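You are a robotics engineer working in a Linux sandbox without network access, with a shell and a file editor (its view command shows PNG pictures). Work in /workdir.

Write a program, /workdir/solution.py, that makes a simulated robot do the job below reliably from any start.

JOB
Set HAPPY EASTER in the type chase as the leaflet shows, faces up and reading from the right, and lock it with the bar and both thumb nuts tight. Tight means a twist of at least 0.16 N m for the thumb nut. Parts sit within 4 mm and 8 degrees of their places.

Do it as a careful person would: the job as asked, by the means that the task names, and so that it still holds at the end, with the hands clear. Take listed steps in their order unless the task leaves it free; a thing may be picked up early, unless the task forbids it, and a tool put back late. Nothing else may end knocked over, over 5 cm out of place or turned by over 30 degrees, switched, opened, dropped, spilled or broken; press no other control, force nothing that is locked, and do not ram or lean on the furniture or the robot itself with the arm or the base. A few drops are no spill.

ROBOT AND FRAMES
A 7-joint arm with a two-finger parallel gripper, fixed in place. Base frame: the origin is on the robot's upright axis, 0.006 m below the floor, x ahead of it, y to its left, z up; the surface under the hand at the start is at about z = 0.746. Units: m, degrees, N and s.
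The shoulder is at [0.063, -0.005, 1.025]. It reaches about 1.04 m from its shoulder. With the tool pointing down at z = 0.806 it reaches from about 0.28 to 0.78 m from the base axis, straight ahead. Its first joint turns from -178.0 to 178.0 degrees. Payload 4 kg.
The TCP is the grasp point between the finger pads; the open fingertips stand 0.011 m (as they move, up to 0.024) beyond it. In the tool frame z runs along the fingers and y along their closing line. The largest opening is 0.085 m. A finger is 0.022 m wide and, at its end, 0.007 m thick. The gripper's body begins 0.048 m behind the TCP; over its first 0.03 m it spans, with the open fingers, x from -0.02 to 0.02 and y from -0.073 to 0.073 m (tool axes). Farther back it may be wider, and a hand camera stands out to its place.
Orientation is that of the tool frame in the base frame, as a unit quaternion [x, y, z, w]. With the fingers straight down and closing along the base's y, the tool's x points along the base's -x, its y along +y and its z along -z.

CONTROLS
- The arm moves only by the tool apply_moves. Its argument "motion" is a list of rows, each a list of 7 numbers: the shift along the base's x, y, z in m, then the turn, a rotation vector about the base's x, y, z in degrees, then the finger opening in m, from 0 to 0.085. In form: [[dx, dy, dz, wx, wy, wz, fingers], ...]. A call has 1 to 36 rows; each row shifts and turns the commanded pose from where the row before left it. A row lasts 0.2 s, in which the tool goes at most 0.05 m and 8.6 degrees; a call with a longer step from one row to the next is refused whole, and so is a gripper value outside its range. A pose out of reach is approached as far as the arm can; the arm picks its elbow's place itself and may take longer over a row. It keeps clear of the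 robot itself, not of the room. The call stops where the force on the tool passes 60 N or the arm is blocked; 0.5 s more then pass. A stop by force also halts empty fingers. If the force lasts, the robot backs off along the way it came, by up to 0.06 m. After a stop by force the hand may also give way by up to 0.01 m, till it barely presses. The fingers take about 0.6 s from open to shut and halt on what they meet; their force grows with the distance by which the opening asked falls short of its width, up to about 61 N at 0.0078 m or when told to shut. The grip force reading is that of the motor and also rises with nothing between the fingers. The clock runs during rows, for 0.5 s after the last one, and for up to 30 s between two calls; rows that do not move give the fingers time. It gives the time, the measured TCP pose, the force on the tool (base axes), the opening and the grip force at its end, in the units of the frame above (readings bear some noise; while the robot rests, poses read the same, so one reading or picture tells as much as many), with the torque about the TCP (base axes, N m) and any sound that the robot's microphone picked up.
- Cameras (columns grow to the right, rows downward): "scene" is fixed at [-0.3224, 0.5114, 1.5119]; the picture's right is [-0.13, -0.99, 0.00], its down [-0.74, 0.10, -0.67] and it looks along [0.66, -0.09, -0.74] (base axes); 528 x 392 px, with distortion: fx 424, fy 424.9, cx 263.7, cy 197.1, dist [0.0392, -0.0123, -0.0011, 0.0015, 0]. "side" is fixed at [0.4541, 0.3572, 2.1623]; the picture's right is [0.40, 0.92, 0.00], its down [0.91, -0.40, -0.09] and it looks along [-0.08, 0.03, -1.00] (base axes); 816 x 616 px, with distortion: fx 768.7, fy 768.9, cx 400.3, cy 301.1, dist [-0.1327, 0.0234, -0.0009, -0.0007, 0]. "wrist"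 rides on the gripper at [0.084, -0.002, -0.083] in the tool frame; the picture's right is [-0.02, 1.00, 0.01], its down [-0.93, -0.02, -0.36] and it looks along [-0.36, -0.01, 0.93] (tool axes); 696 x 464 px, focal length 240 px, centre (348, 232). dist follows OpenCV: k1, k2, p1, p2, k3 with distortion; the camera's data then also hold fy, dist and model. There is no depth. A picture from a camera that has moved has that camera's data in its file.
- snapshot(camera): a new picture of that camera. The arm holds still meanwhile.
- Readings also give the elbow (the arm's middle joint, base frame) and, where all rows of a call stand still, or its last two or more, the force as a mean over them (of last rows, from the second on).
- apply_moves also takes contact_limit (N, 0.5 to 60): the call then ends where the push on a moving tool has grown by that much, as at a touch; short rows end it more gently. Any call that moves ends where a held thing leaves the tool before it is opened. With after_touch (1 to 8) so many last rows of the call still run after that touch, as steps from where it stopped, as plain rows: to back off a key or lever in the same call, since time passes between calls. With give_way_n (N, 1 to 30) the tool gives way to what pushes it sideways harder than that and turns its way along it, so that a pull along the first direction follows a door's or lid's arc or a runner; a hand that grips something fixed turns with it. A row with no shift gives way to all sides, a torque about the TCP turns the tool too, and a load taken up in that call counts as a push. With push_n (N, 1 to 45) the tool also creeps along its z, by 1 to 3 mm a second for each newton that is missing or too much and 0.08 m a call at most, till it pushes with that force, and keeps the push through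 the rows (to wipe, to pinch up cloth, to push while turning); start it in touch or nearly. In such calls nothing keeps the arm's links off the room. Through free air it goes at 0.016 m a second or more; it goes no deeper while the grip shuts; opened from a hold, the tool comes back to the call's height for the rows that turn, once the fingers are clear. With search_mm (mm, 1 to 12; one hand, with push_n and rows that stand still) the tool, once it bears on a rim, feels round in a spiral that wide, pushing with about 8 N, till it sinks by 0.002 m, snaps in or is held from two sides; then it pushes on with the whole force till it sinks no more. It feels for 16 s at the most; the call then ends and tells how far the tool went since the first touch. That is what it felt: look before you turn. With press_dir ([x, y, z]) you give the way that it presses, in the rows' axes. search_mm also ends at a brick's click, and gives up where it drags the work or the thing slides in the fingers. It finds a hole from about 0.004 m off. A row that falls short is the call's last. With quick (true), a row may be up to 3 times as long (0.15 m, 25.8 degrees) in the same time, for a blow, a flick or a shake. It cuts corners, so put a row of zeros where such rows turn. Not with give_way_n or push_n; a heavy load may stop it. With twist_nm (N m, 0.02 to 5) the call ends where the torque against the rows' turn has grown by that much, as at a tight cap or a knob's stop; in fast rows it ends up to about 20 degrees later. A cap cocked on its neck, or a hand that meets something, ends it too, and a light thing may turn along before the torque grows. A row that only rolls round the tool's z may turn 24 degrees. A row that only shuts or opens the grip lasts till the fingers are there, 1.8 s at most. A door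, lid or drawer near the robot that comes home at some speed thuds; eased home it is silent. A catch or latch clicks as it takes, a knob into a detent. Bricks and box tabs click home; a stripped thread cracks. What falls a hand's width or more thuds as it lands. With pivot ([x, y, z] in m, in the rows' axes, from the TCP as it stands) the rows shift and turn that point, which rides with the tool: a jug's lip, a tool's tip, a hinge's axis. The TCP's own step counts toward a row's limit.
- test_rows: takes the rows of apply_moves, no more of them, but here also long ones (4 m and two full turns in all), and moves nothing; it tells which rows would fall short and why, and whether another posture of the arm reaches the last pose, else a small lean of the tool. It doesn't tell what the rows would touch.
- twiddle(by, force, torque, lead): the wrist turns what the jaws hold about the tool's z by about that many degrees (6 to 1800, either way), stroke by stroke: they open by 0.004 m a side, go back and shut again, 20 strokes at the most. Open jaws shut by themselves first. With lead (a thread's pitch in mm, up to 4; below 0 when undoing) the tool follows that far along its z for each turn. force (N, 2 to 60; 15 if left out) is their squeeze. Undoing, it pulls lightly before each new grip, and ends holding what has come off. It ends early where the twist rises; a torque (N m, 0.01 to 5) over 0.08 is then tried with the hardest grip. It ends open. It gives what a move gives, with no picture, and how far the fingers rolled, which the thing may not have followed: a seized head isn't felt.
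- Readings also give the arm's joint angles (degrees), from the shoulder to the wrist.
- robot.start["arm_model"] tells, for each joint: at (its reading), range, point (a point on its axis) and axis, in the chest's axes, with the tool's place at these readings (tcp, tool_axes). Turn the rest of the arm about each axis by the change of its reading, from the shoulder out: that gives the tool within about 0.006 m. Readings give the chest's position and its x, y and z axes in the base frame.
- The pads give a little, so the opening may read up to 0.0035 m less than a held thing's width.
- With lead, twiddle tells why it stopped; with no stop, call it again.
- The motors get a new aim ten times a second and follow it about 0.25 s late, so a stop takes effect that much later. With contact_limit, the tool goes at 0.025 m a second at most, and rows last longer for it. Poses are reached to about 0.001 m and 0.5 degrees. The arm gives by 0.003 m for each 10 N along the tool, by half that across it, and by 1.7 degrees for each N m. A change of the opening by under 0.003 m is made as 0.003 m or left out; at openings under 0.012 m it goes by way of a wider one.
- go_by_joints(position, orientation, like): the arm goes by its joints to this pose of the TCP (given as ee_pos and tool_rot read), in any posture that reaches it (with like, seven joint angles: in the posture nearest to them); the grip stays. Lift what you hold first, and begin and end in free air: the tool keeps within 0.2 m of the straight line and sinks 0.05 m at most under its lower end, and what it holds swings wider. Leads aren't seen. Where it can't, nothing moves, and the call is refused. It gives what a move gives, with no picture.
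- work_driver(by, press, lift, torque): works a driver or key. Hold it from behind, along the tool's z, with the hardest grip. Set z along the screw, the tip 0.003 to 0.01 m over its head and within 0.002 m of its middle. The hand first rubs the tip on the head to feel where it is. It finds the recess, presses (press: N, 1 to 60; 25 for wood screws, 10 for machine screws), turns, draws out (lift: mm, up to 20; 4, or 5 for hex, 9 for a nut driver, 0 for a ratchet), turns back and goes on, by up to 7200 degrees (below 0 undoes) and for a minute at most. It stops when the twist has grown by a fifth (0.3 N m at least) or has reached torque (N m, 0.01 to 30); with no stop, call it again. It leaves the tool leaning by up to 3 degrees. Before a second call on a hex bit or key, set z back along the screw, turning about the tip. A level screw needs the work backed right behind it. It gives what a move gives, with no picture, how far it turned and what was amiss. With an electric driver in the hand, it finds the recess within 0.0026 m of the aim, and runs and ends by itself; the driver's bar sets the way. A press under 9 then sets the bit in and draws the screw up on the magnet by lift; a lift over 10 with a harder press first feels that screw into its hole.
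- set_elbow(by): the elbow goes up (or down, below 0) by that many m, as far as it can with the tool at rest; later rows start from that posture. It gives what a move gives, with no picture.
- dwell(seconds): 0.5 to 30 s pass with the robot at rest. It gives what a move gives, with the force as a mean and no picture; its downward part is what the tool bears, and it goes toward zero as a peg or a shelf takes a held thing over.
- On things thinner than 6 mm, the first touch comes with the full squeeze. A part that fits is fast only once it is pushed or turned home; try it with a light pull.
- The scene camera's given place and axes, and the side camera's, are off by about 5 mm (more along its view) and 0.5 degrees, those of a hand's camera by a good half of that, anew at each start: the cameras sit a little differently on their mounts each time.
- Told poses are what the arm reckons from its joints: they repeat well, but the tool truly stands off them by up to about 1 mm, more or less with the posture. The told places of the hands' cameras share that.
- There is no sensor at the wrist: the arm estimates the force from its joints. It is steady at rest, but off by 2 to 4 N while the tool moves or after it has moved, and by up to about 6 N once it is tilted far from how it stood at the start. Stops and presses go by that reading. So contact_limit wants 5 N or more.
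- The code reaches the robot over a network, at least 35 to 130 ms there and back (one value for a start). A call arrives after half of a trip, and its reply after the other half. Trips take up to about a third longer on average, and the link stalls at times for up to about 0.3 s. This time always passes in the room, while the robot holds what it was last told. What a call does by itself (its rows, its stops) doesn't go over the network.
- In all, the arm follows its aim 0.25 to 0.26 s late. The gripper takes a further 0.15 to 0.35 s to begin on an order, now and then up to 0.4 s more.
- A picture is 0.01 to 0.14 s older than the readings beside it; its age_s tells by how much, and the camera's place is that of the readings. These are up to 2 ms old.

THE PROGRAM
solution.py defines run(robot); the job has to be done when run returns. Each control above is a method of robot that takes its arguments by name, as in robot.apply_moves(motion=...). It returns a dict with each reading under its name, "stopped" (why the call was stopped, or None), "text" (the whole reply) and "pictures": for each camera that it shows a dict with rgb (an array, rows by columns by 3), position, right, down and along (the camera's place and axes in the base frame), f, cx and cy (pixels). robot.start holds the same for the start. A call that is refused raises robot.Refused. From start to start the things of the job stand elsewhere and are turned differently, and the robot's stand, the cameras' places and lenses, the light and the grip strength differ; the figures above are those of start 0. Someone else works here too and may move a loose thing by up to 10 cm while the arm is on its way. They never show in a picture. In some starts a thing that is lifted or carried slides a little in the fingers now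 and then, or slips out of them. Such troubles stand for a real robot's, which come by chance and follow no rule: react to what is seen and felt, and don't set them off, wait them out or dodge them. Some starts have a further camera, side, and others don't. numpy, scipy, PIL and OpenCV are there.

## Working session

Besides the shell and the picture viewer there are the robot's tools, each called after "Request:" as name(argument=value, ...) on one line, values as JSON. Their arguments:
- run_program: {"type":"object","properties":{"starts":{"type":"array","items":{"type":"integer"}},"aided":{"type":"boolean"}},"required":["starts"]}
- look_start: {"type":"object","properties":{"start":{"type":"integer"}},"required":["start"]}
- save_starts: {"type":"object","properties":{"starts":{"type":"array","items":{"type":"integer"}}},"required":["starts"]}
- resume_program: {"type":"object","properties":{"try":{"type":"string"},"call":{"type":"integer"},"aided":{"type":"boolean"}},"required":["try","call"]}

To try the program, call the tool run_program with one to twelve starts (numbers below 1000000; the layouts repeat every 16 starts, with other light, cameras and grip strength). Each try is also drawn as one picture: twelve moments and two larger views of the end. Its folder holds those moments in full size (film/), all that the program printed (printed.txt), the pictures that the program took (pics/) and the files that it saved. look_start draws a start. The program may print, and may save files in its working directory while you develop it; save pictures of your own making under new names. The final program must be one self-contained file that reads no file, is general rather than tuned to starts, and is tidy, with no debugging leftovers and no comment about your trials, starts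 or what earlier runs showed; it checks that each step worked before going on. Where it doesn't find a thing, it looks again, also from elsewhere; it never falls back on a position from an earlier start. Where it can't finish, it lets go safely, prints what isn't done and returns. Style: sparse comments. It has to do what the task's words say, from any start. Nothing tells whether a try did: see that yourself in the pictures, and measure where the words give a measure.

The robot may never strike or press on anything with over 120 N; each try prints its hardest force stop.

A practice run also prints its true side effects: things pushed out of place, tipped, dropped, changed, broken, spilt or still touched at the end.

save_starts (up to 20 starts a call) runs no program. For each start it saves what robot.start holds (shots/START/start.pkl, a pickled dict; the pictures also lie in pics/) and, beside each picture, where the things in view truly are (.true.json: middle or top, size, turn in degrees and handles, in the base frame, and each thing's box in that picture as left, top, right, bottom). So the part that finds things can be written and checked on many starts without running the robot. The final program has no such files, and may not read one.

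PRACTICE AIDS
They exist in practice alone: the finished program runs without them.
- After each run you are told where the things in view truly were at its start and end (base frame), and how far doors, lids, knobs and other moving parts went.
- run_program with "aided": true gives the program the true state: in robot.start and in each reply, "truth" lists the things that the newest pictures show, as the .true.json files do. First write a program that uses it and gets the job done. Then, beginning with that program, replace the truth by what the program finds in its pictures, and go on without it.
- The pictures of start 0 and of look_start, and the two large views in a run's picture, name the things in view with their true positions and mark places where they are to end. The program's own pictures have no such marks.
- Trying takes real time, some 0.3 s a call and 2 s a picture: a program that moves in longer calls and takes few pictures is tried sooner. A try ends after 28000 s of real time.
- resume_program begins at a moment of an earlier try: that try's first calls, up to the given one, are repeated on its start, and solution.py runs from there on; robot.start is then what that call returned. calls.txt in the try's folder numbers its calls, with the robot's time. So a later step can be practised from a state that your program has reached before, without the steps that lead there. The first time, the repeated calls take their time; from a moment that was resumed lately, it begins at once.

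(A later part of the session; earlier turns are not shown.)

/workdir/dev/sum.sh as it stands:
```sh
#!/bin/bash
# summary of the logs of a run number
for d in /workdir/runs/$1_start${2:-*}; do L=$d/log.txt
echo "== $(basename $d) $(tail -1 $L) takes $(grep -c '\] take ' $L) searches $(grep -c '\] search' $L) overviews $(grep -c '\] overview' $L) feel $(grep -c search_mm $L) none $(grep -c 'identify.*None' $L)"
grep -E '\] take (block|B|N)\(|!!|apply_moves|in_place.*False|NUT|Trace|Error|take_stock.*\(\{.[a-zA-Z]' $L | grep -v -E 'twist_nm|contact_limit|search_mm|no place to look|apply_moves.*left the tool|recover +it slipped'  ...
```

Request:
run_program(starts=[129,130,131,132,133,134,138])

```text
start 129: the program ran to its end; ended at 1189 s after 737 calls; force stops 0; side effects: none; picture: runs/027_start129/film.png
truly, at the start (base frame, m): type chase middle [0.325, 0.437, 0.763], turned -119.0 degrees; daisy ornament block middle [0.264, 0.644, 0.769], turned -170.0 degrees; letter h block middle [0.36, 0.295, 0.761], turned 125.0 degrees; letter a block middle [0.112, 0.708, 0.769], turned 106.0 degrees; letter p block middle [0.551, 0.16, 0.769], turned -42.0 degrees; letter p block middle [0.337, 0.253, 0.761], turned -162.0 degrees; letter y block middle [0.25, 0.583, 0.761], turned -139.0 degrees; daisy ornament block middle [0.543, 0.453, 0.761], turned 176.0 degrees; letter e block middle [0.273, 0.707, 0.761], turned -94.0 degrees; letter a block middle [0.442, 0.38, 0.761], turned -116.0 degrees; letter s block middle [-0.025, 0.657, 0.769], turned 23.0 degrees; letter t block middle [0.134, 0.553, 0.769], turned -122.0 degrees; letter e block middle [0.188, 0.72, 0.769], turned 96.0 degrees; letter r block middle [0.529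, 0.098, 0.761], turned -72.0 degrees; egg ornament block middle [0.063, 0.526, 0.761], turned 139.0 degrees; lock bar middle [0.585, 0.301, 0.763], turned 124.0 degrees
truly, at the end (base frame, m): type chase middle [0.326, 0.437, 0.763], turned -119.0 degrees; daisy ornament block middle [0.32, 0.377, 0.766], turned -119.0 degrees; letter h block middle [0.328, 0.392, 0.766], turned -119.0 degrees; letter a block middle [0.287, 0.416, 0.766], turned -119.0 degrees; letter p block middle [0.356, 0.442, 0.766], turned -119.0 degrees; letter p block middle [0.347, 0.426, 0.766], turned -119.0 degrees; letter y block middle [0.364, 0.458, 0.766], turned -118.0 degrees; daisy ornament block middle [0.373, 0.474, 0.766], turned -119.0 degrees; letter e block middle [0.278, 0.4, 0.766], turned -119.0 degrees; letter a block middle [0.338, 0.41, 0.766], turned -119.0 degrees; letter s block middle [0.295, 0.432, 0.766], turned -119.0 degrees; letter t block middle [0.304, 0.447, 0.766], turned -119.0 degrees; letter e block middle [0.313, 0.463, 0.766], turned -119.0 degrees; letter r block middle [0.321, 0.479, 0.766], turned -119.0 degrees; egg ornament block middle [0.33, 0.496, 0.766], turned -119.0 degrees; lock bar middle [0.326, 0.437, 0.76], turned 61.0 degrees
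HAPPY EASTER is set and both nuts are tight.

start 130: the program ran to its end; ended at 1128 s after 692 calls; force stops 0; side effects: none; picture: runs/027_start130/film.png
truly, at the start (base frame, m): type chase middle [0.498, 0.004, 0.751], turned 133.0 degrees; daisy ornament block middle [0.593, 0.315, 0.756], turned 142.0 degrees; letter h block middle [0.59, -0.217, 0.749], turned 136.0 degrees; letter a block middle [0.328, 0.276, 0.749], turned -66.0 degrees; letter p block middle [0.345, 0.375, 0.749], turned 81.0 degrees; letter p block middle [0.274, -0.257, 0.749], turned 95.0 degrees; letter y block middle [0.424, -0.291, 0.756], turned -116.0 degrees; daisy ornament block middle [0.325, -0.196, 0.749], turned 112.0 degrees; letter e block middle [0.585, 0.214, 0.756], turned -75.0 degrees; letter a block middle [0.517, 0.187, 0.756], turned -117.0 degrees; letter s block middle [0.457, 0.186, 0.756], turned -65.0 degrees; letter t block middle [0.278, -0.184, 0.749], turned -118.0 degrees; letter e block middle [0.558, 0.316, 0.756], turned -8.0 degrees; letter r block middle [0.592, -0.162, 0.749], turned -53.0 degrees; egg ornament block middle [0.658, 0.223, 0.749], turned 105.0 degrees; lock bar middle [0.504, -0.317, 0.751], turned -75.0 degrees
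truly, at the end (base frame, m): type chase middle [0.498, 0.004, 0.751], turned 133.0 degrees; daisy ornament block middle [0.518, -0.054, 0.754], turned 133.0 degrees; letter h block middle [0.453, 0.016, 0.754], turned 133.0 degrees; letter a block middle [0.491, 0.049, 0.754], turned 133.0 degrees; letter p block middle [0.492, -0.026, 0.754], turned 133.0 degrees; letter p block middle [0.48, -0.013, 0.754], turned 133.0 degrees; letter y block middle [0.505, -0.04, 0.754], turned 133.0 degrees; daisy ornament block middle [0.441, 0.03, 0.754], turned -47.0 degrees; letter e block middle [0.478, 0.062, 0.754], turned 133.0 degrees; letter a block middle [0.467, 0.001, 0.754], turned 133.0 degrees; letter s block middle [0.503, 0.035, 0.754], turned 133.0 degrees; letter t block middle [0.515, 0.022, 0.754], turned 133.0 degrees; letter e block middle [0.528, 0.009, 0.754], turned 133.0 degrees; letter r block middle [0.54, -0.005, 0.754], turned 133.0 degrees; egg ornament block middle [0.552, -0.019, 0.754], turned 133.0 degrees; lock bar middle [0.497, 0.004, 0.748], turned 133.0 degrees
HAPPY EASTER is set and both nuts are tight.

start 131: the program ran to its end; ended at 1125 s after 702 calls; force stops 0; side effects: none; picture: runs/027_start131/film.png
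truly, at the start (base frame, m): type chase middle [0.371, 0.375, 0.754], turned -103.0 degrees; daisy ornament block middle [0.309, 0.624, 0.752], turned 58.0 degrees; letter h block middle [0.653, 0.205, 0.752], turned 61.0 degrees; letter a block middle [0.193, 0.434, 0.752], turned 17.0 degrees; letter p block middle [0.053, 0.605, 0.759], turned -41.0 degrees; letter p block middle [0.569, 0.25, 0.759], turned 100.0 degrees; letter y block middle [0.506, 0.087, 0.759], turned -156.0 degrees; daisy ornament block middle [0.418, 0.193, 0.759], turned 153.0 degrees; letter e block middle [-0.007, 0.521, 0.752], turned -42.0 degrees; letter a block middle [0.612, 0.29, 0.752], turned 72.0 degrees; letter s block middle [0.234, 0.715, 0.752], turned -32.0 degrees; letter t block middle [0.492, 0.028, 0.759], turned -153.0 degrees; letter e block middle [0.157, 0.4, 0.752], turned -77.0 degrees; letter r block middle [0.224, 0.493, 0.759], turned -51.0 degrees; egg ornament block middle [0.329, 0.576, 0.752], turned -79.0 degrees; lock bar middle [0.524, 0.208, 0.754], turned 142.0 degrees
truly, at the end (base frame, m): type chase middle [0.371, 0.375, 0.754], turned -104.0 degrees; daisy ornament block middle [0.408, 0.422, 0.757], turned -104.0 degrees; letter h block middle [0.386, 0.332, 0.757], turned -104.0 degrees; letter a block middle [0.39, 0.351, 0.757], turned -104.0 degrees; letter p block middle [0.399, 0.387, 0.757], turned -104.0 degrees; letter p block middle [0.395, 0.37, 0.757], turned -104.0 degrees; letter y block middle [0.403, 0.405, 0.757], turned -104.0 degrees; daisy ornament block middle [0.381, 0.315, 0.757], turned 76.0 degrees; letter e block middle [0.352, 0.397, 0.757], turned -104.0 degrees; letter a block middle [0.339, 0.345, 0.757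], turned -104.0 degrees; letter s block middle [0.344, 0.363, 0.757], turned -104.0 degrees; letter t block middle [0.348, 0.38, 0.757], turned -104.0 degrees; letter e block middle [0.334, 0.327, 0.757], turned -104.0 degrees; letter r block middle [0.356, 0.414, 0.757], turned -104.0 degrees; egg ornament block middle [0.361, 0.432, 0.757], turned -104.0 degrees; lock bar middle [0.372, 0.376, 0.751], turned -104.0 degrees
HAPPY EASTER is set and both nuts are tight.

start 132: the program ran to its end; ended at 1393 s after 872 calls; force stops 0; side effects: none; picture: runs/027_start132/film.png
truly, at the start (base frame, m): type chase middle [0.434, 0.377, 0.745], turned -52.0 degrees; daisy ornament block middle [0.08, 0.437, 0.743], turned 59.0 degrees; letter h block middle [0.259, 0.554, 0.751], turned 166.0 degrees; letter a block middle [0.483, 0.193, 0.751], turned -125.0 degrees; letter p block middle [0.247, 0.719, 0.743], turned 9.0 degrees; letter p block middle [0.224, 0.459, 0.751], turned -168.0 degrees; letter y block middle [0.339, 0.474, 0.743], turned 46.0 degrees; daisy ornament block middle [0.601, -0.006, 0.751], turned -19.0 degrees; letter e block middle [0.097, 0.542, 0.751], turned -178.0 degrees; letter a block middle [0.403, 0.072, 0.743], turned 140.0 degrees; letter s block middle [0.283, 0.417, 0.743], turned 122.0 degrees; letter t block middle [0.353, 0.13, 0.743], turned 113.0 degrees; letter e block middle [0.156, 0.657, 0.751], turned -65.0 degrees; letter r block middle [0.692, 0.207, 0.743], turned 34.0 degrees; egg ornament block middle [0.505, 0.137, 0.751], turned -147.0 degrees; lock bar middle [0.632, 0.15, 0.745], turned 135.0 degrees
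truly, at the end (base frame, m): type chase middle [0.427, 0.368, 0.745], turned -53.0 degrees; daisy ornament block middle [0.477, 0.339, 0.748], turned 127.0 degrees; letter h block middle [0.467, 0.353, 0.748], turned -53.0 degrees; letter a block middle [0.455, 0.368, 0.748], turned -53.0 degrees; letter p block middle [0.435, 0.395, 0.748], turned -53.0 degrees; letter p block middle [0.445, 0.382, 0.748], turned -53.0 degrees; letter y block middle [0.424, 0.409, 0.748], turned -53.0 degrees; daisy ornament block middle [0.414, 0.422, 0.748], turned -53.0 degrees; letter e block middle [0.44, 0.313, 0.748], turned -53.0 degrees; letter a block middle [0.43, 0.326, 0.748], turned -53.0 degrees; letter s block middle [0.419, 0.34, 0.748], turned -53.0 degrees; letter t block middle [0.41, 0.353, 0.748], turned -53.0 degrees; letter e block middle [0.399, 0.366, 0.748], turned -53.0 degrees; letter r block middle [0.39, 0.38, 0.748], turned -53.0 degrees; egg ornament block middle [0.378, 0.395, 0.748], turned -53.0 degrees; lock bar middle [0.427, 0.368, 0.743], turned -53.0 degrees
HAPPY EASTER is set and both nuts are tight.

start 133: the program ran to its end; ended at 1304 s after 750 calls; force stops 0; side effects: none; picture: runs/027_start133/film.png
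truly, at the start (base frame, m): type chase middle [0.571, 0.049, 0.748], turned 159.0 degrees; daisy ornament block middle [0.514, -0.141, 0.754], turned 141.0 degrees; letter h block middle [0.43, -0.218, 0.745], turned 177.0 degrees; letter a block middle [0.668, 0.424, 0.747], turned -98.0 degrees; letter p block middle [0.359, 0.353, 0.747], turned -99.0 degrees; letter p block middle [0.534, 0.446, 0.754], turned 87.0 degrees; letter y block middle [0.45, 0.418, 0.754], turned -81.0 degrees; daisy ornament block middle [0.692, -0.256, 0.754], turned -121.0 degrees; letter e block middle [0.371, 0.425, 0.747], turned 10.0 degrees; letter a block middle [0.455, -0.186, 0.754], turned 163.0 degrees; letter s block middle [0.363, 0.206, 0.747], turned 22.0 degrees; letter t block middle [0.703, -0.204, 0.75], turned -49.0 degrees; letter e block middle [0.54, 0.235, 0.754], turned -135.0 degrees; letter r block middle [0.725, -0.148, 0.747], turned 19.0 degrees; egg ornament block middle [0.413, 0.223, 0.747], turned -171.0 degrees; lock bar middle [0.628, -0.182, 0.749], turned 92.0 degrees
truly, at the end (base frame, m): type chase middle [0.572, 0.048, 0.748], turned 158.0 degrees; daisy ornament block middle [0.513, 0.046, 0.751], turned -22.0 degrees; letter h block middle [0.529, 0.04, 0.751], turned -22.0 degrees; letter a block middle [0.547, 0.082, 0.751], turned 158.0 degrees; letter p block middle [0.564, 0.026, 0.751], turned 158.0 degrees; letter p block middle [0.58, 0.02, 0.751], turned 158.0 degrees; letter y block middle [0.597, 0.013, 0.751], turned 158.0 degrees; daisy ornament block middle [0.612, 0.007, 0.751], turned -22.0 degrees; letter e block middle [0.595, 0.064, 0.751], turned 158.0 degrees; letter a block middle [0.547, 0.033, 0.751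], turned 158.0 degrees; letter s block middle [0.564, 0.076, 0.751], turned 158.0 degrees; letter t block middle [0.579, 0.07, 0.751], turned 158.0 degrees; letter e block middle [0.531, 0.09, 0.751], turned 158.0 degrees; letter r block middle [0.612, 0.057, 0.751], turned 159.0 degrees; egg ornament block middle [0.629, 0.051, 0.751], turned 158.0 degrees; lock bar middle [0.572, 0.048, 0.746], turned 158.0 degrees
HAPPY EASTER is set and both nuts are tight.

start 134: the program ran to its end; ended at 761 s after 403 calls; force stops 0; side effects: none; picture: runs/027_start134/film.png
truly, at the start (base frame, m): type chase middle [0.342, 0.381, 0.762], turned 44.0 degrees; daisy ornament block middle [0.202, 0.417, 0.756], turned 90.0 degrees; letter h block middle [0.4, 0.104, 0.76], turned 49.0 degrees; letter a block middle [0.011, 0.637, 0.758], turned -44.0 degrees; letter p block middle [0.232, 0.506, 0.768], turned 33.0 degrees; letter p block middle [0.694, 0.263, 0.76], turned 100.0 degrees; letter y block middle [0.562, 0.124, 0.768], turned -12.0 degrees; daisy ornament block middle [0.349, 0.156, 0.76], turned -142.0 degrees; letter e block middle [0.247, 0.627, 0.76], turned 165.0 degrees; letter a block middle [0.473, 0.212, 0.768], turned 85.0 degrees; letter s block middle [0.015, 0.433, 0.76], turned -137.0 degrees; letter t block middle [0.143, 0.449, 0.768], turned 57.0 degrees; letter e block middle [0.176, 0.706, 0.76], turned 41.0 degrees; letter r block middle [0.569, 0.382, 0.76], turned -146.0 degrees; egg ornament block middle [0.008, 0.583, 0.768], turned 102.0 degrees; lock bar middle [0.604, 0.26, 0.762], turned -53.0 degrees
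truly, at the end (base frame, m): type chase middle [0.342, 0.381, 0.762], turned 44.0 degrees; daisy ornament block middle [0.366, 0.439, 0.765], turned 44.0 degrees; letter h block middle [0.353, 0.426, 0.765], turned 44.0 degrees; letter a block middle [0.341, 0.548, 0.758], turned 140.0 degrees; letter p block middle [0.325, 0.398, 0.765], turned 44.0 degrees; letter p block middle [0.311, 0.385, 0.765], turned 44.0 degrees; letter y block middle [0.297, 0.372, 0.765], turned 44.0 degrees; daisy ornament block middle [0.284, 0.359, 0.765], turned 43.0 degrees; letter e block middle [0.4, 0.401, 0.765], turned 44.0 degrees; letter a block middle [0.339, 0.411, 0.765], turned 44.0 degrees; letter t block middle [0.143, 0.449, 0.768], turned 57.0 degrees; letter e block middle [0.176, 0.706, 0.76], turned 41.0 degrees; letter r block middle [0.569, 0.382, 0.76], turned -146.0 degrees; egg ornament block middle [0.008, 0.583, 0.768], turned 102.0 degrees; lock bar middle [0.342, 0.38, 0.759], turned 44.0 degrees; thumb nut middle [0.459, 0.044, 0.758], turned -149.0 degrees
Stopped: A: a pose is out of reach. Not in place: A, E, S, T, R, egg, nut, nut.

start 138: the program ran to its end; ended at 1407 s after 827 calls; force stops 0; side effects: none; picture: runs/027_start138/film.png
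truly, at the start (base frame, m): type chase middle [0.434, -0.034, 0.745], turned 9.0 degrees; daisy ornament block middle [0.637, 0.262, 0.743], turned 162.0 degrees; letter h block middle [0.523, 0.192, 0.751], turned -11.0 degrees; letter a block middle [0.506, -0.297, 0.751], turned 131.0 degrees; letter p block middle [0.31, 0.157, 0.743], turned -36.0 degrees; letter p block middle [0.381, -0.173, 0.751], turned 23.0 degrees; letter y block middle [0.5, -0.186, 0.751], turned 135.0 degrees; daisy ornament block middle [0.403, 0.359, 0.751], turned 53.0 degrees; letter e block middle [0.439, -0.253, 0.751], turned -51.0 degrees; letter a block middle [0.292, -0.178, 0.743], turned 82.0 degrees; letter s block middle [0.464, 0.123, 0.743], turned -18.0 degrees; letter t block middle [0.432, -0.327, 0.751], turned 66.0 degrees; letter e block middle [0.328, 0.323, 0.743], turned -76.0 degrees; letter r block middle [0.381, 0.144, 0.751], turned 129.0 degrees; egg ornament block middle [0.618, 0.354, 0.743], turned -161.0 degrees; lock bar middle [0.584, -0.226, 0.738], turned 80.0 degrees
truly, at the end (base frame, m): type chase middle [0.437, -0.029, 0.745], turned 2.0 degrees; daisy ornament block middle [0.489, -0.004, 0.748], turned 2.0 degrees; letter h block middle [0.472, -0.005, 0.748], turned 2.0 degrees; letter a block middle [0.473, -0.049, 0.748], turned 2.0 degrees; letter p block middle [0.419, -0.007, 0.748], turned 2.0 degrees; letter p block middle [0.436, -0.006, 0.748], turned 2.0 degrees; letter y block middle [0.402, -0.007, 0.748], turned 2.0 degrees; daisy ornament block middle [0.385, -0.008, 0.748], turned 2.0 degrees; letter e block middle [0.423, -0.051, 0.748], turned 2.0 degrees; letter a block middle [0.454, -0.006, 0.748], turned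 2.0 degrees; letter s block middle [0.456, -0.051, 0.748], turned 2.0 degrees; letter t block middle [0.439, -0.051, 0.748], turned 2.0 degrees; letter e block middle [0.49, -0.05, 0.748], turned 2.0 degrees; letter r block middle [0.406, -0.053, 0.748], turned 2.0 degrees; egg ornament block middle [0.387, -0.053, 0.748], turned 2.0 degrees; lock bar middle [0.437, -0.028, 0.743], turned 2.0 degrees
HAPPY EASTER is set and both nuts are tight.
```

```bash
cd /workdir && cp solution.py dev/sol_027.py; dev/sum.sh 027 '*' 8; python3 -m dev.judge 027
```

```text
== 027_start129 [737] real 1316.408 cpu 126.521 takes 20 searches 1 overviews 2 feel 0 none 5
[131] take_stock [325 437 767] 0.8 -> None ({'H': 1}, ['N', 'B'])
[309] !! take E(272.7 706.4 750.3 yaw -93.5 tilt 0.0) s0.95 grip(c24 w24 r14 lean8) there is no clear way for the hand
[309] !! take E(272.7 706.4 750.3 yaw -93.5 tilt 0.0) s0.95 grip(c24 w24 r14 lean8) there is no clear way for the hand
[535] NUT total 2082 sweep 312 depth 3.0 idle -0.01 ..18(h0.4) 12:-9(h0.3) 12:4(h0.3) 12:-3(h0.3) 12:10(h0.2) 8S:-22(h0.2) 17 24 23 38 35 28 L35
[725] NUT total 2083 sweep 312 depth 3.0 idle -0.03 .. 12:-6(h-0.5) 12:-4(h-0.5) 12:13(h-0.5) 7S:-3(h-0.5) -5 19 14 2 -7 4 11 21 14 40 28 35 L41
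== 027_start130 [692] real 1300.339 cpu 92.396 takes 19 searches 0 overviews 1 feel 1 none 0
[492] NUT total 2066 sweep 312 depth 3.0 idle 0.0 ..12:-4(h0.0) 12:6(h-0.0) 12:-6(h-0.0) 12:-4(h-0.1) 12:18(h-0.1) 23 24 30 27 21 25 46 46 L44
[680] NUT total 2094 sweep 312 depth 3.0 idle -0.02 ..) 12:-4(h-0.5) 12:5(h-0.5) 12:15(h-0.5) 16 0 7 -7 -4 -8 6S:-5(h-0.6) 20 38 28 34 34 38 L36
== 027_start131 [702] real 1321.675 cpu 73.413 takes 18 searches 0 overviews 1 feel 0 none 0
[500] NUT total 2548 sweep 312 depth 3.0 idle -0.04 ..h0.1) 12:-2(h0.1) L2 12:5(h-0.1) 12:-6(h-0.1) 10S:-5(h-0.1) 13 2 -6 2 3 30 14 33 63 46 L52
[690] NUT total 2530 sweep 312 depth 3.0 idle -0.09 ..-0.3) 12:-19(h-0.4) 12:-9(h-0.4) L2 12:-9(h-0.5) 6S:-16(h-0.5) -2 17 15 25 18 32 36 46 L47
== 027_start132 [872] real 1594.279 cpu 157.242 takes 20 searches 1 overviews 1 feel 3 none 1
[133] in_place bar(0.0 0.0 0.0) -> False 
[158] in_place daisy(53.1 22.9 0.0) -> False 
[168] in_place daisy(53.1 22.9 0.0) -> False 
[168] !! put_in daisy(53.1 22.9 0.0) it does not sit in its place
[282] !! put_in Y(-34.4 22.9 0.0) it slid in the fingers
[648] NUT total 2230 sweep 312 depth 3.0 idle 0.03 .. 12 13 16 -9 L1 12:-12(h-0.5) 6S:4(h-0.5) 2 5 -1 19 25 14 9 28 26 32 40 35 22 22 32 50 L60
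[860] NUT total 2239 sweep 312 depth 3.0 idle 0.02 ..-0.3) 12:4(h-0.4) 4S:0(h-0.4) 15 42 34 32 24 15 30 34 L16 L0 7S:-20(h-0.5) 30 37 39 53 L41
== 027_start133 [750] real 1498.953 cpu 104.873 takes 19 searches 1 overviews 2 feel 0 none 4
[121] take_stock [571 48 752] 0.8 -> None ({'H': 1}, ['N', 'N', 'B'])
[217] take_stock [571 48 752] 0.9 -> None ({'H': 1}, ['B', 'N', 'N'])
[217] take N(440.2 -217.7 745.0 yaw 100.4 tilt 90.0) s0.83 grip(c11 w23 r14 lean75) t=345
[560] NUT total 2402 sweep 312 depth 3.0 idle -0.17 ..9) 12:-23(h0.8) 12:-36(h0.8) 8S:1(h0.8) 13 -10 1 -12 -12 -10 -12 -5 -11 13 17 27 18 17 L40
[738] NUT total 2377 sweep 312 depth 3.0 idle -0.165 ..-16(h-0.2) 12:-18(h-0.2) 12:-12(h-0.2) 12:-16(h-0.3) 11S:-14(h-0.3) 20 7 21 9 3 3 3 20 L47
== 027_start134 [403] real 686.161 cpu 161.209 takes 19 searches 1 overviews 2 feel 1 none 12
[152] take_stock [342 380 767] 0.8 -> None ({'A': 1, 'S': 1}, ['N', 'B', 'block'])
[356] [] None [-0.5, 0.5, -0.9] 
[356] !! look_at [ 13 636 759] a pose is out of reach
[357] [] None [-1.2, 1.2, -1.6] 
[357] !! look_at [-70 472 764] a pose is out of reach
[363] [] None [0.2, 0.6, -2.2] 
[363] !! look_at [-38 204 764] a pose is out of reach
[364] [] None [0.0, 0.9, -1.4] 
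== 027_start138 [827] real 1693.87 cpu 185.747 takes 17 searches 1 overviews 2 feel 1 none 4
[143] take_stock [434 -34 749] 0.8 -> None ({'E': 1, 'nut': 1}, ['N', 'B'])
[157] in_place bar(0.0 0.0 0.0) -> False 
[661] NUT total 2613 sweep 312 depth 6.0 idle 0.0 .. 30 31 L20 L-2 12:15(h-0.3) 12:25(h-0.3) 23 15 3 5 -5 1 4S:-3(h-0.3) 25 34 39 25 30 39 L30
[815] NUT total 2562 sweep 312 depth 3.0 idle -0.01 ..4) L-2 12:-1(h0.7) 12:-4(h0.6) 12:-12(h0.6) 10S:-5(h0.6) 12 15 17 18 30 19 31 27 39 40 L33
```

```bash
cd /workdir; wc -l src/*.py; ls runs | tail -20
```

```text
  134 src/10_core.py
  137 src/20_view.py
  145 src/30_fit.py
  162 src/40_parts.py
  140 src/50_arm.py
   98 src/60_map.py
  103 src/65_terrain.py
  248 src/70_find.py
  307 src/80_look.py
  135 src/85_plan.py
  111 src/88_nut.py
  235 src/90_job.py
 1955 total
022_start125
022_start126
022_start127
022_start128
023_start18
023_start21
024_start17
024_start19
025_start17
026_start19
026_start20
026_start22
026_start26
027_start129
027_start130
027_start131
027_start132
027_start133
027_start134
027_start138
```

View /workdir/v/a.jpg

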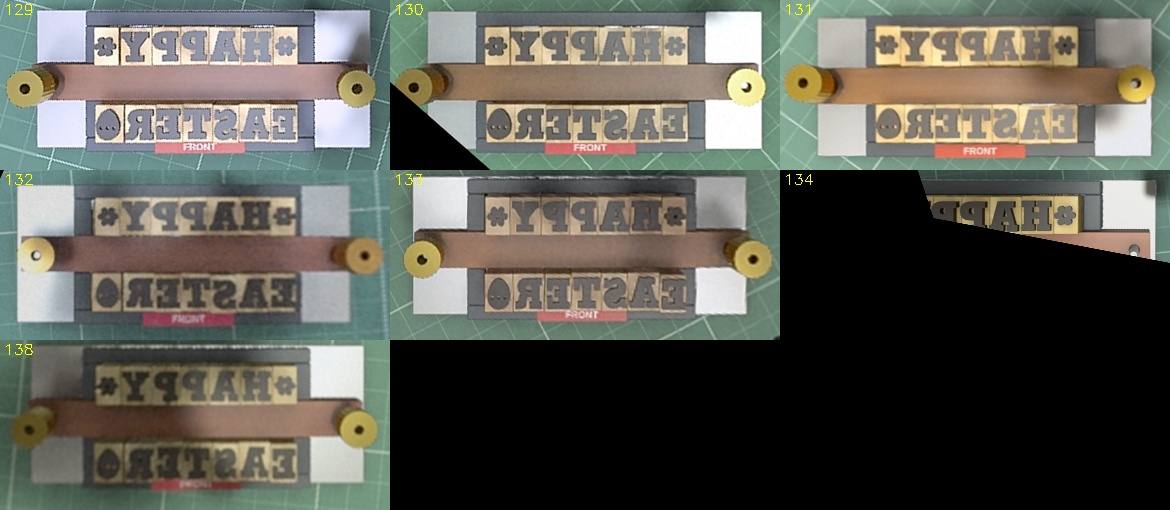

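```bash
cd /workdir; cat src/10_core.py src/50_arm.py src/60_map.py
```

```text
"""Set HAPPY EASTER in the type chase and lock it with the bar and both thumb nuts."""
import collections
import contextlib
import copy
import functools
import itertools

import cv2
import numpy as np
from scipy import ndimage
from scipy.spatial.transform import Rotation

MM = 0.001
X, Y, Z = np.eye(3)


class Mishap(Exception):
    """A step did not work."""


class NoRoom(Mishap):
    """The hand would come too near to something."""


# ---------------------------------------------------------------- poses: 4 x 4, single or stacked

def unit(v):
    return v / (np.linalg.norm(v, axis=-1, keepdims=True) + 1e-20)


def dot(a, b):
    return np.sum(a * b, -1)


def wrap(angle):
    return (angle + 180) % 360 - 180


def bearing(v):
    return np.degrees(np.arctan2(v[..., 1], v[..., 0]))


def angle_between(a, b):
    return np.degrees(np.arccos(np.clip(dot(unit(a), unit(b)), -1, 1)))


def vector(*components):
    return np.stack(np.broadcast_arrays(*components), -1).astype(float)


def shift(*v):
    v = np.asarray(v[0]) if len(v) == 1 else vector(*v)
    T = np.zeros(v.shape[:-1] + (4, 4)) + np.eye(4)
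    T[..., :3, 3] = v
    return T


def turn(axis, degrees=1.0):
    v = np.asarray(axis, float) * np.asarray(degrees)[..., None]
    T = shift(v * 0)
    T[..., :3, :3] = Rotation.from_rotvec(v.reshape(-1, 3), degrees=True).as_matrix().reshape(v.shape + (3,))
    return T


def turning(a, b):
    """The shortest turn from one direction to another."""
    return turn(unit(np.cross(a + 1e-9 * X, b)), angle_between(a, b))


def about(point, T):
    return shift(point) @ T @ shift(-point)


def scaled(scale):
    return np.diag([*np.ones(3) * scale, 1])


def origin(T):
    return T[..., :3, 3]


def inverse(T):
    return np.linalg.inv(T)


def apply(T, points):
    moved = np.asarray(points) @ np.swapaxes(T[..., :3, :3], -1, -2)
    return moved + (origin(T) if np.ndim(points) == 1 else T[..., None, :3, 3])


def rotation_vector(a, b):
    """The turn from pose a to pose b, about the base's axes, in degrees."""
    return Rotation.from_matrix(b[..., :3, :3] @ np.swapaxes(a[..., :3, :3], -1, -2)).as_rotvec(degrees=True)


def nudged(T, step):
    """T shifted by step[:3] (mm) and turned in place by step[3:6] (degrees), in base axes."""
    out = shift(origin(T) + np.asarray(step[:3]) * MM)
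    out[:3, :3] = cv2.Rodrigues(np.radians(step[3:6]))[0] @ T[:3, :3]
    return out


def distance(a, b):
    return np.linalg.norm(origin(a) - origin(b), axis=-1)


def swing(a, b):
    return np.linalg.norm(rotation_vector(a, b), axis=-1)


def raised(T, height):
    return shift(0, 0, height) @ T


def lattice(*axes):
    return np.stack(np.meshgrid(*axes, indexing="ij"), -1).reshape(-1, len(axes))


def around(reach, step):
    return np.arange(-reach, reach + step / 2, step)


def span(x, y, z):
    """A box as its lowest and highest corner, from three ranges in mm."""
    return np.sort(np.transpose([x, y, z]), axis=0) * MM


def corners(box):
    return lattice(*box.T)


def surface(box, step):
    points = lattice(*(np.linspace(a, b, 2 + int((b - a) / step)) for a, b in box.T))
    return points[np.any((points == box[0]) | (points == box[1]), 1)]


# ---------------------------------------------------------------- the arm

ROOT = np.array([0.06, 0.0, 1.025])
UPPER_ARM, FOREARM, HAND_LENGTH = 0.4208, 0.3143, 0.3095
LEFTMOST = 103  # farther left, the forearm meets the mast on the robot's stand
DOWN = turn(X, 180)


def posture(poses):
    """With the elbow on top: the wrist's distance from the shoulder, and the last three joint angles."""
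    arm = origin(poses) - HAND_LENGTH * poses[..., :3, 2] - ROOT
    stretch = np.linalg.norm(arm, axis=-1, keepdims=True)
    side = unit(np.cross(Z, arm))
    out = (UPPER_ARM ** 2 - FOREARM ** 2 + stretch ** 2) / (2 * stretch)
    elbow = unit(arm) * out + np.cross(unit(arm), side) * np.sqrt(np.maximum(UPPER_ARM ** 2 - out ** 2, 0))
    hinge = np.cross(arm - elbow, poses[..., :3, 2])
    roll = bearing(vector(-dot(hinge, poses[..., :3, 1]), dot(hinge, poses[..., :3, 0])))
    return stretch[..., 0], angle_between(hinge, side), angle_between(arm - elbow, poses[..., :3, 2]), roll


def reachable(poses):
    stretch, swivel, bend, roll = posture(poses)
    return ((stretch > 0.262) & (stretch < 0.718) & (swivel < 85) & (bend > 8) & (bend < 108) & (abs(roll) < 168)
            & (bearing(apply(poses, -HAND_LENGTH * Z) - ROOT) < LEFTMOST))


def from_stance(stance):
    """A hand pose from azimuth, radius and height, its twist, and its lean outward and to the left."""
    azimuth, radius, z, twist, outward, left = np.moveaxis(np.asarray(stance, float), -1, 0)
    return (shift(*ROOT[:2], z) @ turn(Z, azimuth) @ shift(radius, 0, 0) @ turn(vector(left, -outward, 0))
            @ turn(Z, twist) @ DOWN)


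def to_stance(pose):
    azimuth = bearing(origin(pose) - ROOT)
    local = turn(Z, -azimuth) @ shift(*-ROOT[:2], 0) @ pose
    lean = unit(local[..., :2, 2]) * angle_between(local[..., :3, 2], -Z)[..., None]
    twist = bearing((turn(vector(-lean[..., 1], lean[..., 0], 0)) @ local)[..., :3, 0])
    roll = posture(pose)[3]
    return vector(azimuth, local[..., 0, 3], local[..., 2, 3], roll + wrap(twist - roll), lean[..., 0], lean[..., 1])


def effort(a, b):
    """About how many rows it takes from one stance to another."""
    change = b - a
    way = np.linalg.norm(change[..., :3] * vector(np.radians(np.maximum(a, b)[..., 1]), 1, 1), axis=-1)
    spin = np.hypot(change[..., 0] + change[..., 3], np.linalg.norm(change[..., 4:], axis=-1))
    return np.maximum(way / 0.045, spin / 8)


def gap(a, b):
    return np.r_[(origin(b) - origin(a)) / MM, rotation_vector(a, b)]


def straight(a, b, step=0.049):
    count = 1 + int(max(distance(a, b) / step, swing(a, b) / 8.4))
    return [nudged(a, gap(a, b) * (i + 1) / count) for i in range(count)]


class Arm:
    def __init__(self, robot):
        self.robot, self.opening, self.correction = robot, OPEN, np.eye(4)
        self.note(robot.start, afresh=True)
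        self.sample = self.look()
        self.mount = inverse(self.pose) @ self.sample.told

    def note(self, reply, afresh=False):
        self.pose = shift(reply["ee_pos"])
        self.pose[:3, :3] = Rotation.from_quat(reply["tool_rot"]).as_matrix()
        self.stance, self.joints = to_stance(self.pose), reply["joint angles"]
        self.stance[3] = self.joints[6] + wrap(self.stance[3] - self.joints[6])
        self.width, self.twist = reply["width"], reply["wrist_torque"][2]
        if afresh or reply["stopped"]:
            self.aim, self.readings = self.pose, 0
        return reply

    def follow(self, poses, rest=0, **options):
        """Go through some poses; returns why the arm stopped early, if it did."""
        poses = np.array([self.aim, *(p for a, b in zip([self.aim, *poses], poses) for p in straight(a, b))])
        steps = np.c_[np.diff(origin(poses), axis=0), rotation_vector(poses[:-1], poses[1:])].round(6).tolist()
        rows = [step + [self.opening] for step in steps + [[0.0] * 6] * rest]
        self.aim = poses[-1]
        for first in range(0, len(rows), 36):
            reply = self.note(self.robot.apply_moves(motion=rows[first:first + 36], **options))
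            if reply["stopped"]:
                return reply["stopped"]
            if "out of reach" in reply["text"]:
                self.note(reply, afresh=True)
                return "a pose is out of reach"
        return None

    def go(self, poses, rest=1, **options):
        """A move through free air. Where such moves end tells where the commanded pose lies."""
        stopped = self.follow(poses, rest, **options)
        if stopped:
            raise Mishap(stopped)
        self.readings = 1 if distance(self.aim, self.pose) > 2 * MM or swing(self.aim, self.pose) > 1.5 else self.readings + 1
        self.aim = nudged(self.aim, gap(self.aim, self.pose) / min(self.readings, 4))
        if distance(self.pose, poses[-1]) > 10 * MM or swing(self.pose, poses[-1]) > 5:
            raise Mishap("the arm fell short of a pose")

    def square_up(self, stance):
        """Go to a stance high in the air, with the elbow on top."""
        pose = from_stance(stance)
        try:
            self.note(self.robot.go_by_joints(position=origin(pose).tolist(), like=[stance[0], 10, 0, 85, 0, 80, stance[3]],
                                              orientation=Rotation.from_matrix(pose[:3, :3]).as_quat().tolist()), afresh=True)
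        except self.robot.Refused:
            self.sweep(stance)

    def mind_elbow(self):
        """Raise the elbow if it has swung farther aside than the hand's roll accounts for."""
        usual = -0.28 * self.joints[6]
        if abs(self.joints[2] - usual) > abs(usual) + 25:
            with contextlib.suppress(self.robot.Refused):
                self.note(self.robot.set_elbow(by=0.2), afresh=True)

    def sweep(self, stance):
        self.go(from_stance(np.linspace(self.stance, stance, 2 + int(effort(self.stance, stance)))[1:]), rest=2)

    def glide(self, pose, step=0.015, **options):
        self.go(straight(self.aim, pose, step), **options)

    def feel(self, *poses):
        """Go slowly through some poses; returns whether something was touched on the way."""
        steps = [p for a, b in zip([self.aim, *poses], poses) for p in straight(a, b, 3 * MM)]
        return self.follow(steps, contact_limit=7) is not None

    def fingers(self, opening):
        self.opening = float(np.clip(opening, 0, OPEN))
        self.follow([self.aim], rest=2)

    def grips(self):
        return self.width > self.opening + 2 * MM

    def look(self):
        picture = self.robot.snapshot(camera="wrist")["pictures"]["wrist"]
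        return View(picture, self.pose, self.width, self.correction)


# ---------------------------------------------------------------- maps of the table, on a grid about the shoulder

CELL, GRID = 2 * MM, 1101


def cell_of(points):
    return (points[..., :2] - ROOT[:2]) / CELL + GRID // 2


def point_of(cells, z):
    return vector(*((np.asarray(cells) - GRID // 2) * CELL + ROOT[:2]).T, z)


def level(z):
    return shift(*ROOT[:2], z)


def overlaid(view, other, image, z):
    """An image from another view, as this one would see it if it all lay at one height."""
    return warped(image, other.homography(level(z)) @ inverse(view.homography(level(z))), view.free.shape)


def matched_heights(view, others):
    """For each pixel the height at which the other views match it, and infinity where they don't."""
    def mean(image):
        return cv2.blur(image, (5, 5))

    grey, *greys = (np.ascontiguousarray(tones(v.rgb)[..., 0]) for v in [view, *others])
    masks = [cv2.erode(other.free, disc(3), borderValue=0) for other in others]
    middle = mean(grey)
    variance = mean(grey * grey) - middle ** 2 + 8
    levels = view.eye[2] - 1 / np.arange(0.8, 7.5, 0.07)
    scores = []
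    for z in levels:
        total, count = 0, 0
        for other, image, mask in zip(others, greys, masks):
            image, seen = overlaid(view, other, image, z), overlaid(view, other, mask, z)
            centre = mean(image)
            likeness = (mean(grey * image) - middle * centre) / np.sqrt(variance * (mean(image * image) - centre ** 2 + 8))
            total, count = total + np.maximum(likeness, 0.2) * seen, count + seen
        scores.append(cv2.blur(total / np.maximum(count, 2), (3, 3)))
    scores = np.array(scores)
    best = np.clip(scores.argmax(0), 1, len(levels) - 2)
    below, peak, above = (np.take_along_axis(scores, best[None] + i, 0)[0] for i in (-1, 0, 1))
    best = best + np.clip((above - below) / np.maximum(4 * peak - 2 * below - 2 * above, 1e-6), -1, 1)
    return np.float32(np.where((peak > 0.66) & (view.free > 0), np.interp(best, np.arange(len(levels)), levels), np.inf))


def looks_flat(view, others, z):
    own, agree, count = tones(view.rgb), 0, 0
    for other in others:
        seen = overlaid(view, other, other.free, z).astype(int)
        difference = np.linalg.norm(own - tones(overlaid(view, other, other.rgb, z)), axis=2)
        agree, count = agree + seen * (cv2.blur(difference, (3, 3)) < 8 + 0.12 * own[..., 0]), count + seen
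    return (agree >= 2) & (agree >= 0.6 * count)


def measure_depths(views):
    """The table's height, and for each halved view the height of what each pixel shows."""
    views = [view.halved for view in views]
    nearby = [sorted(views, key=lambda other: distance(view.pose, other.pose))[1:] for view in views]
    matched = [matched_heights(view, others[:4]) for view, others in zip(views, nearby)]
    counts, edges = np.histogram(matched, np.arange(0.6, 0.9, MM))
    table = edges[np.argmax(ndimage.gaussian_filter1d(counts * 1.0, 3))]
    return table, [np.float32(np.where(np.isinf(z) & looks_flat(view, others[:10], table), table, z))
                   for view, others, z in zip(views, nearby, matched)]


def measure_clutter(views):
    """The table's height, and a map of how far things rise over it."""
    table, depths = measure_depths(views)
    size = GRID // 3
    rise, standing = np.zeros((size, size), np.float32), None
    for height in np.arange(0.03, 0.34, 0.008):
        seen, passed, hits, blocked = np.zeros((4, size, size), int)
        for view, depth in zip((view.halved for view in views), depths):
            z = view.rectified(np.where(view.free, depth + 1, 0), level(table + height), size, 3 * CELL, cv2.INTER_NEAREST)
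            seen += z > 0
            passed += (z > 0) & (z - 1 < table + height - 0.012)
            hits += abs(z - 1 - table - height) < 0.007
            blocked += np.isfinite(z) & (z - 1 > table + height - 0.012)
        if standing is None:
            standing = (seen >= 3) & (cv2.blur(blocked / (seen + 0.1), (5, 5)) > 0.13)
        standing &= passed <= 0.12 * seen
        rise[standing | ((hits >= 3) & (hits > passed))] = height
    return table, cv2.resize(rise, (GRID, GRID), interpolation=cv2.INTER_NEAREST)


def mosaic(views, z):
    """The colours at one height, as seen from above."""
    total = 0
    for view in views:
        steep = -unit(view.rays(np.moveaxis(np.indices(view.free.shape)[::-1], 0, 2)))[..., 2]
        weight = cv2.erode(view.free, disc(6)) * np.maximum(steep - 0.45, 0) ** 2
        total += view.rectified(np.float32(np.dstack([view.rgb * weight[..., None], weight])), level(z), GRID, CELL)
    return total[..., :3] / (total[..., 3:] + 1e-6)
```

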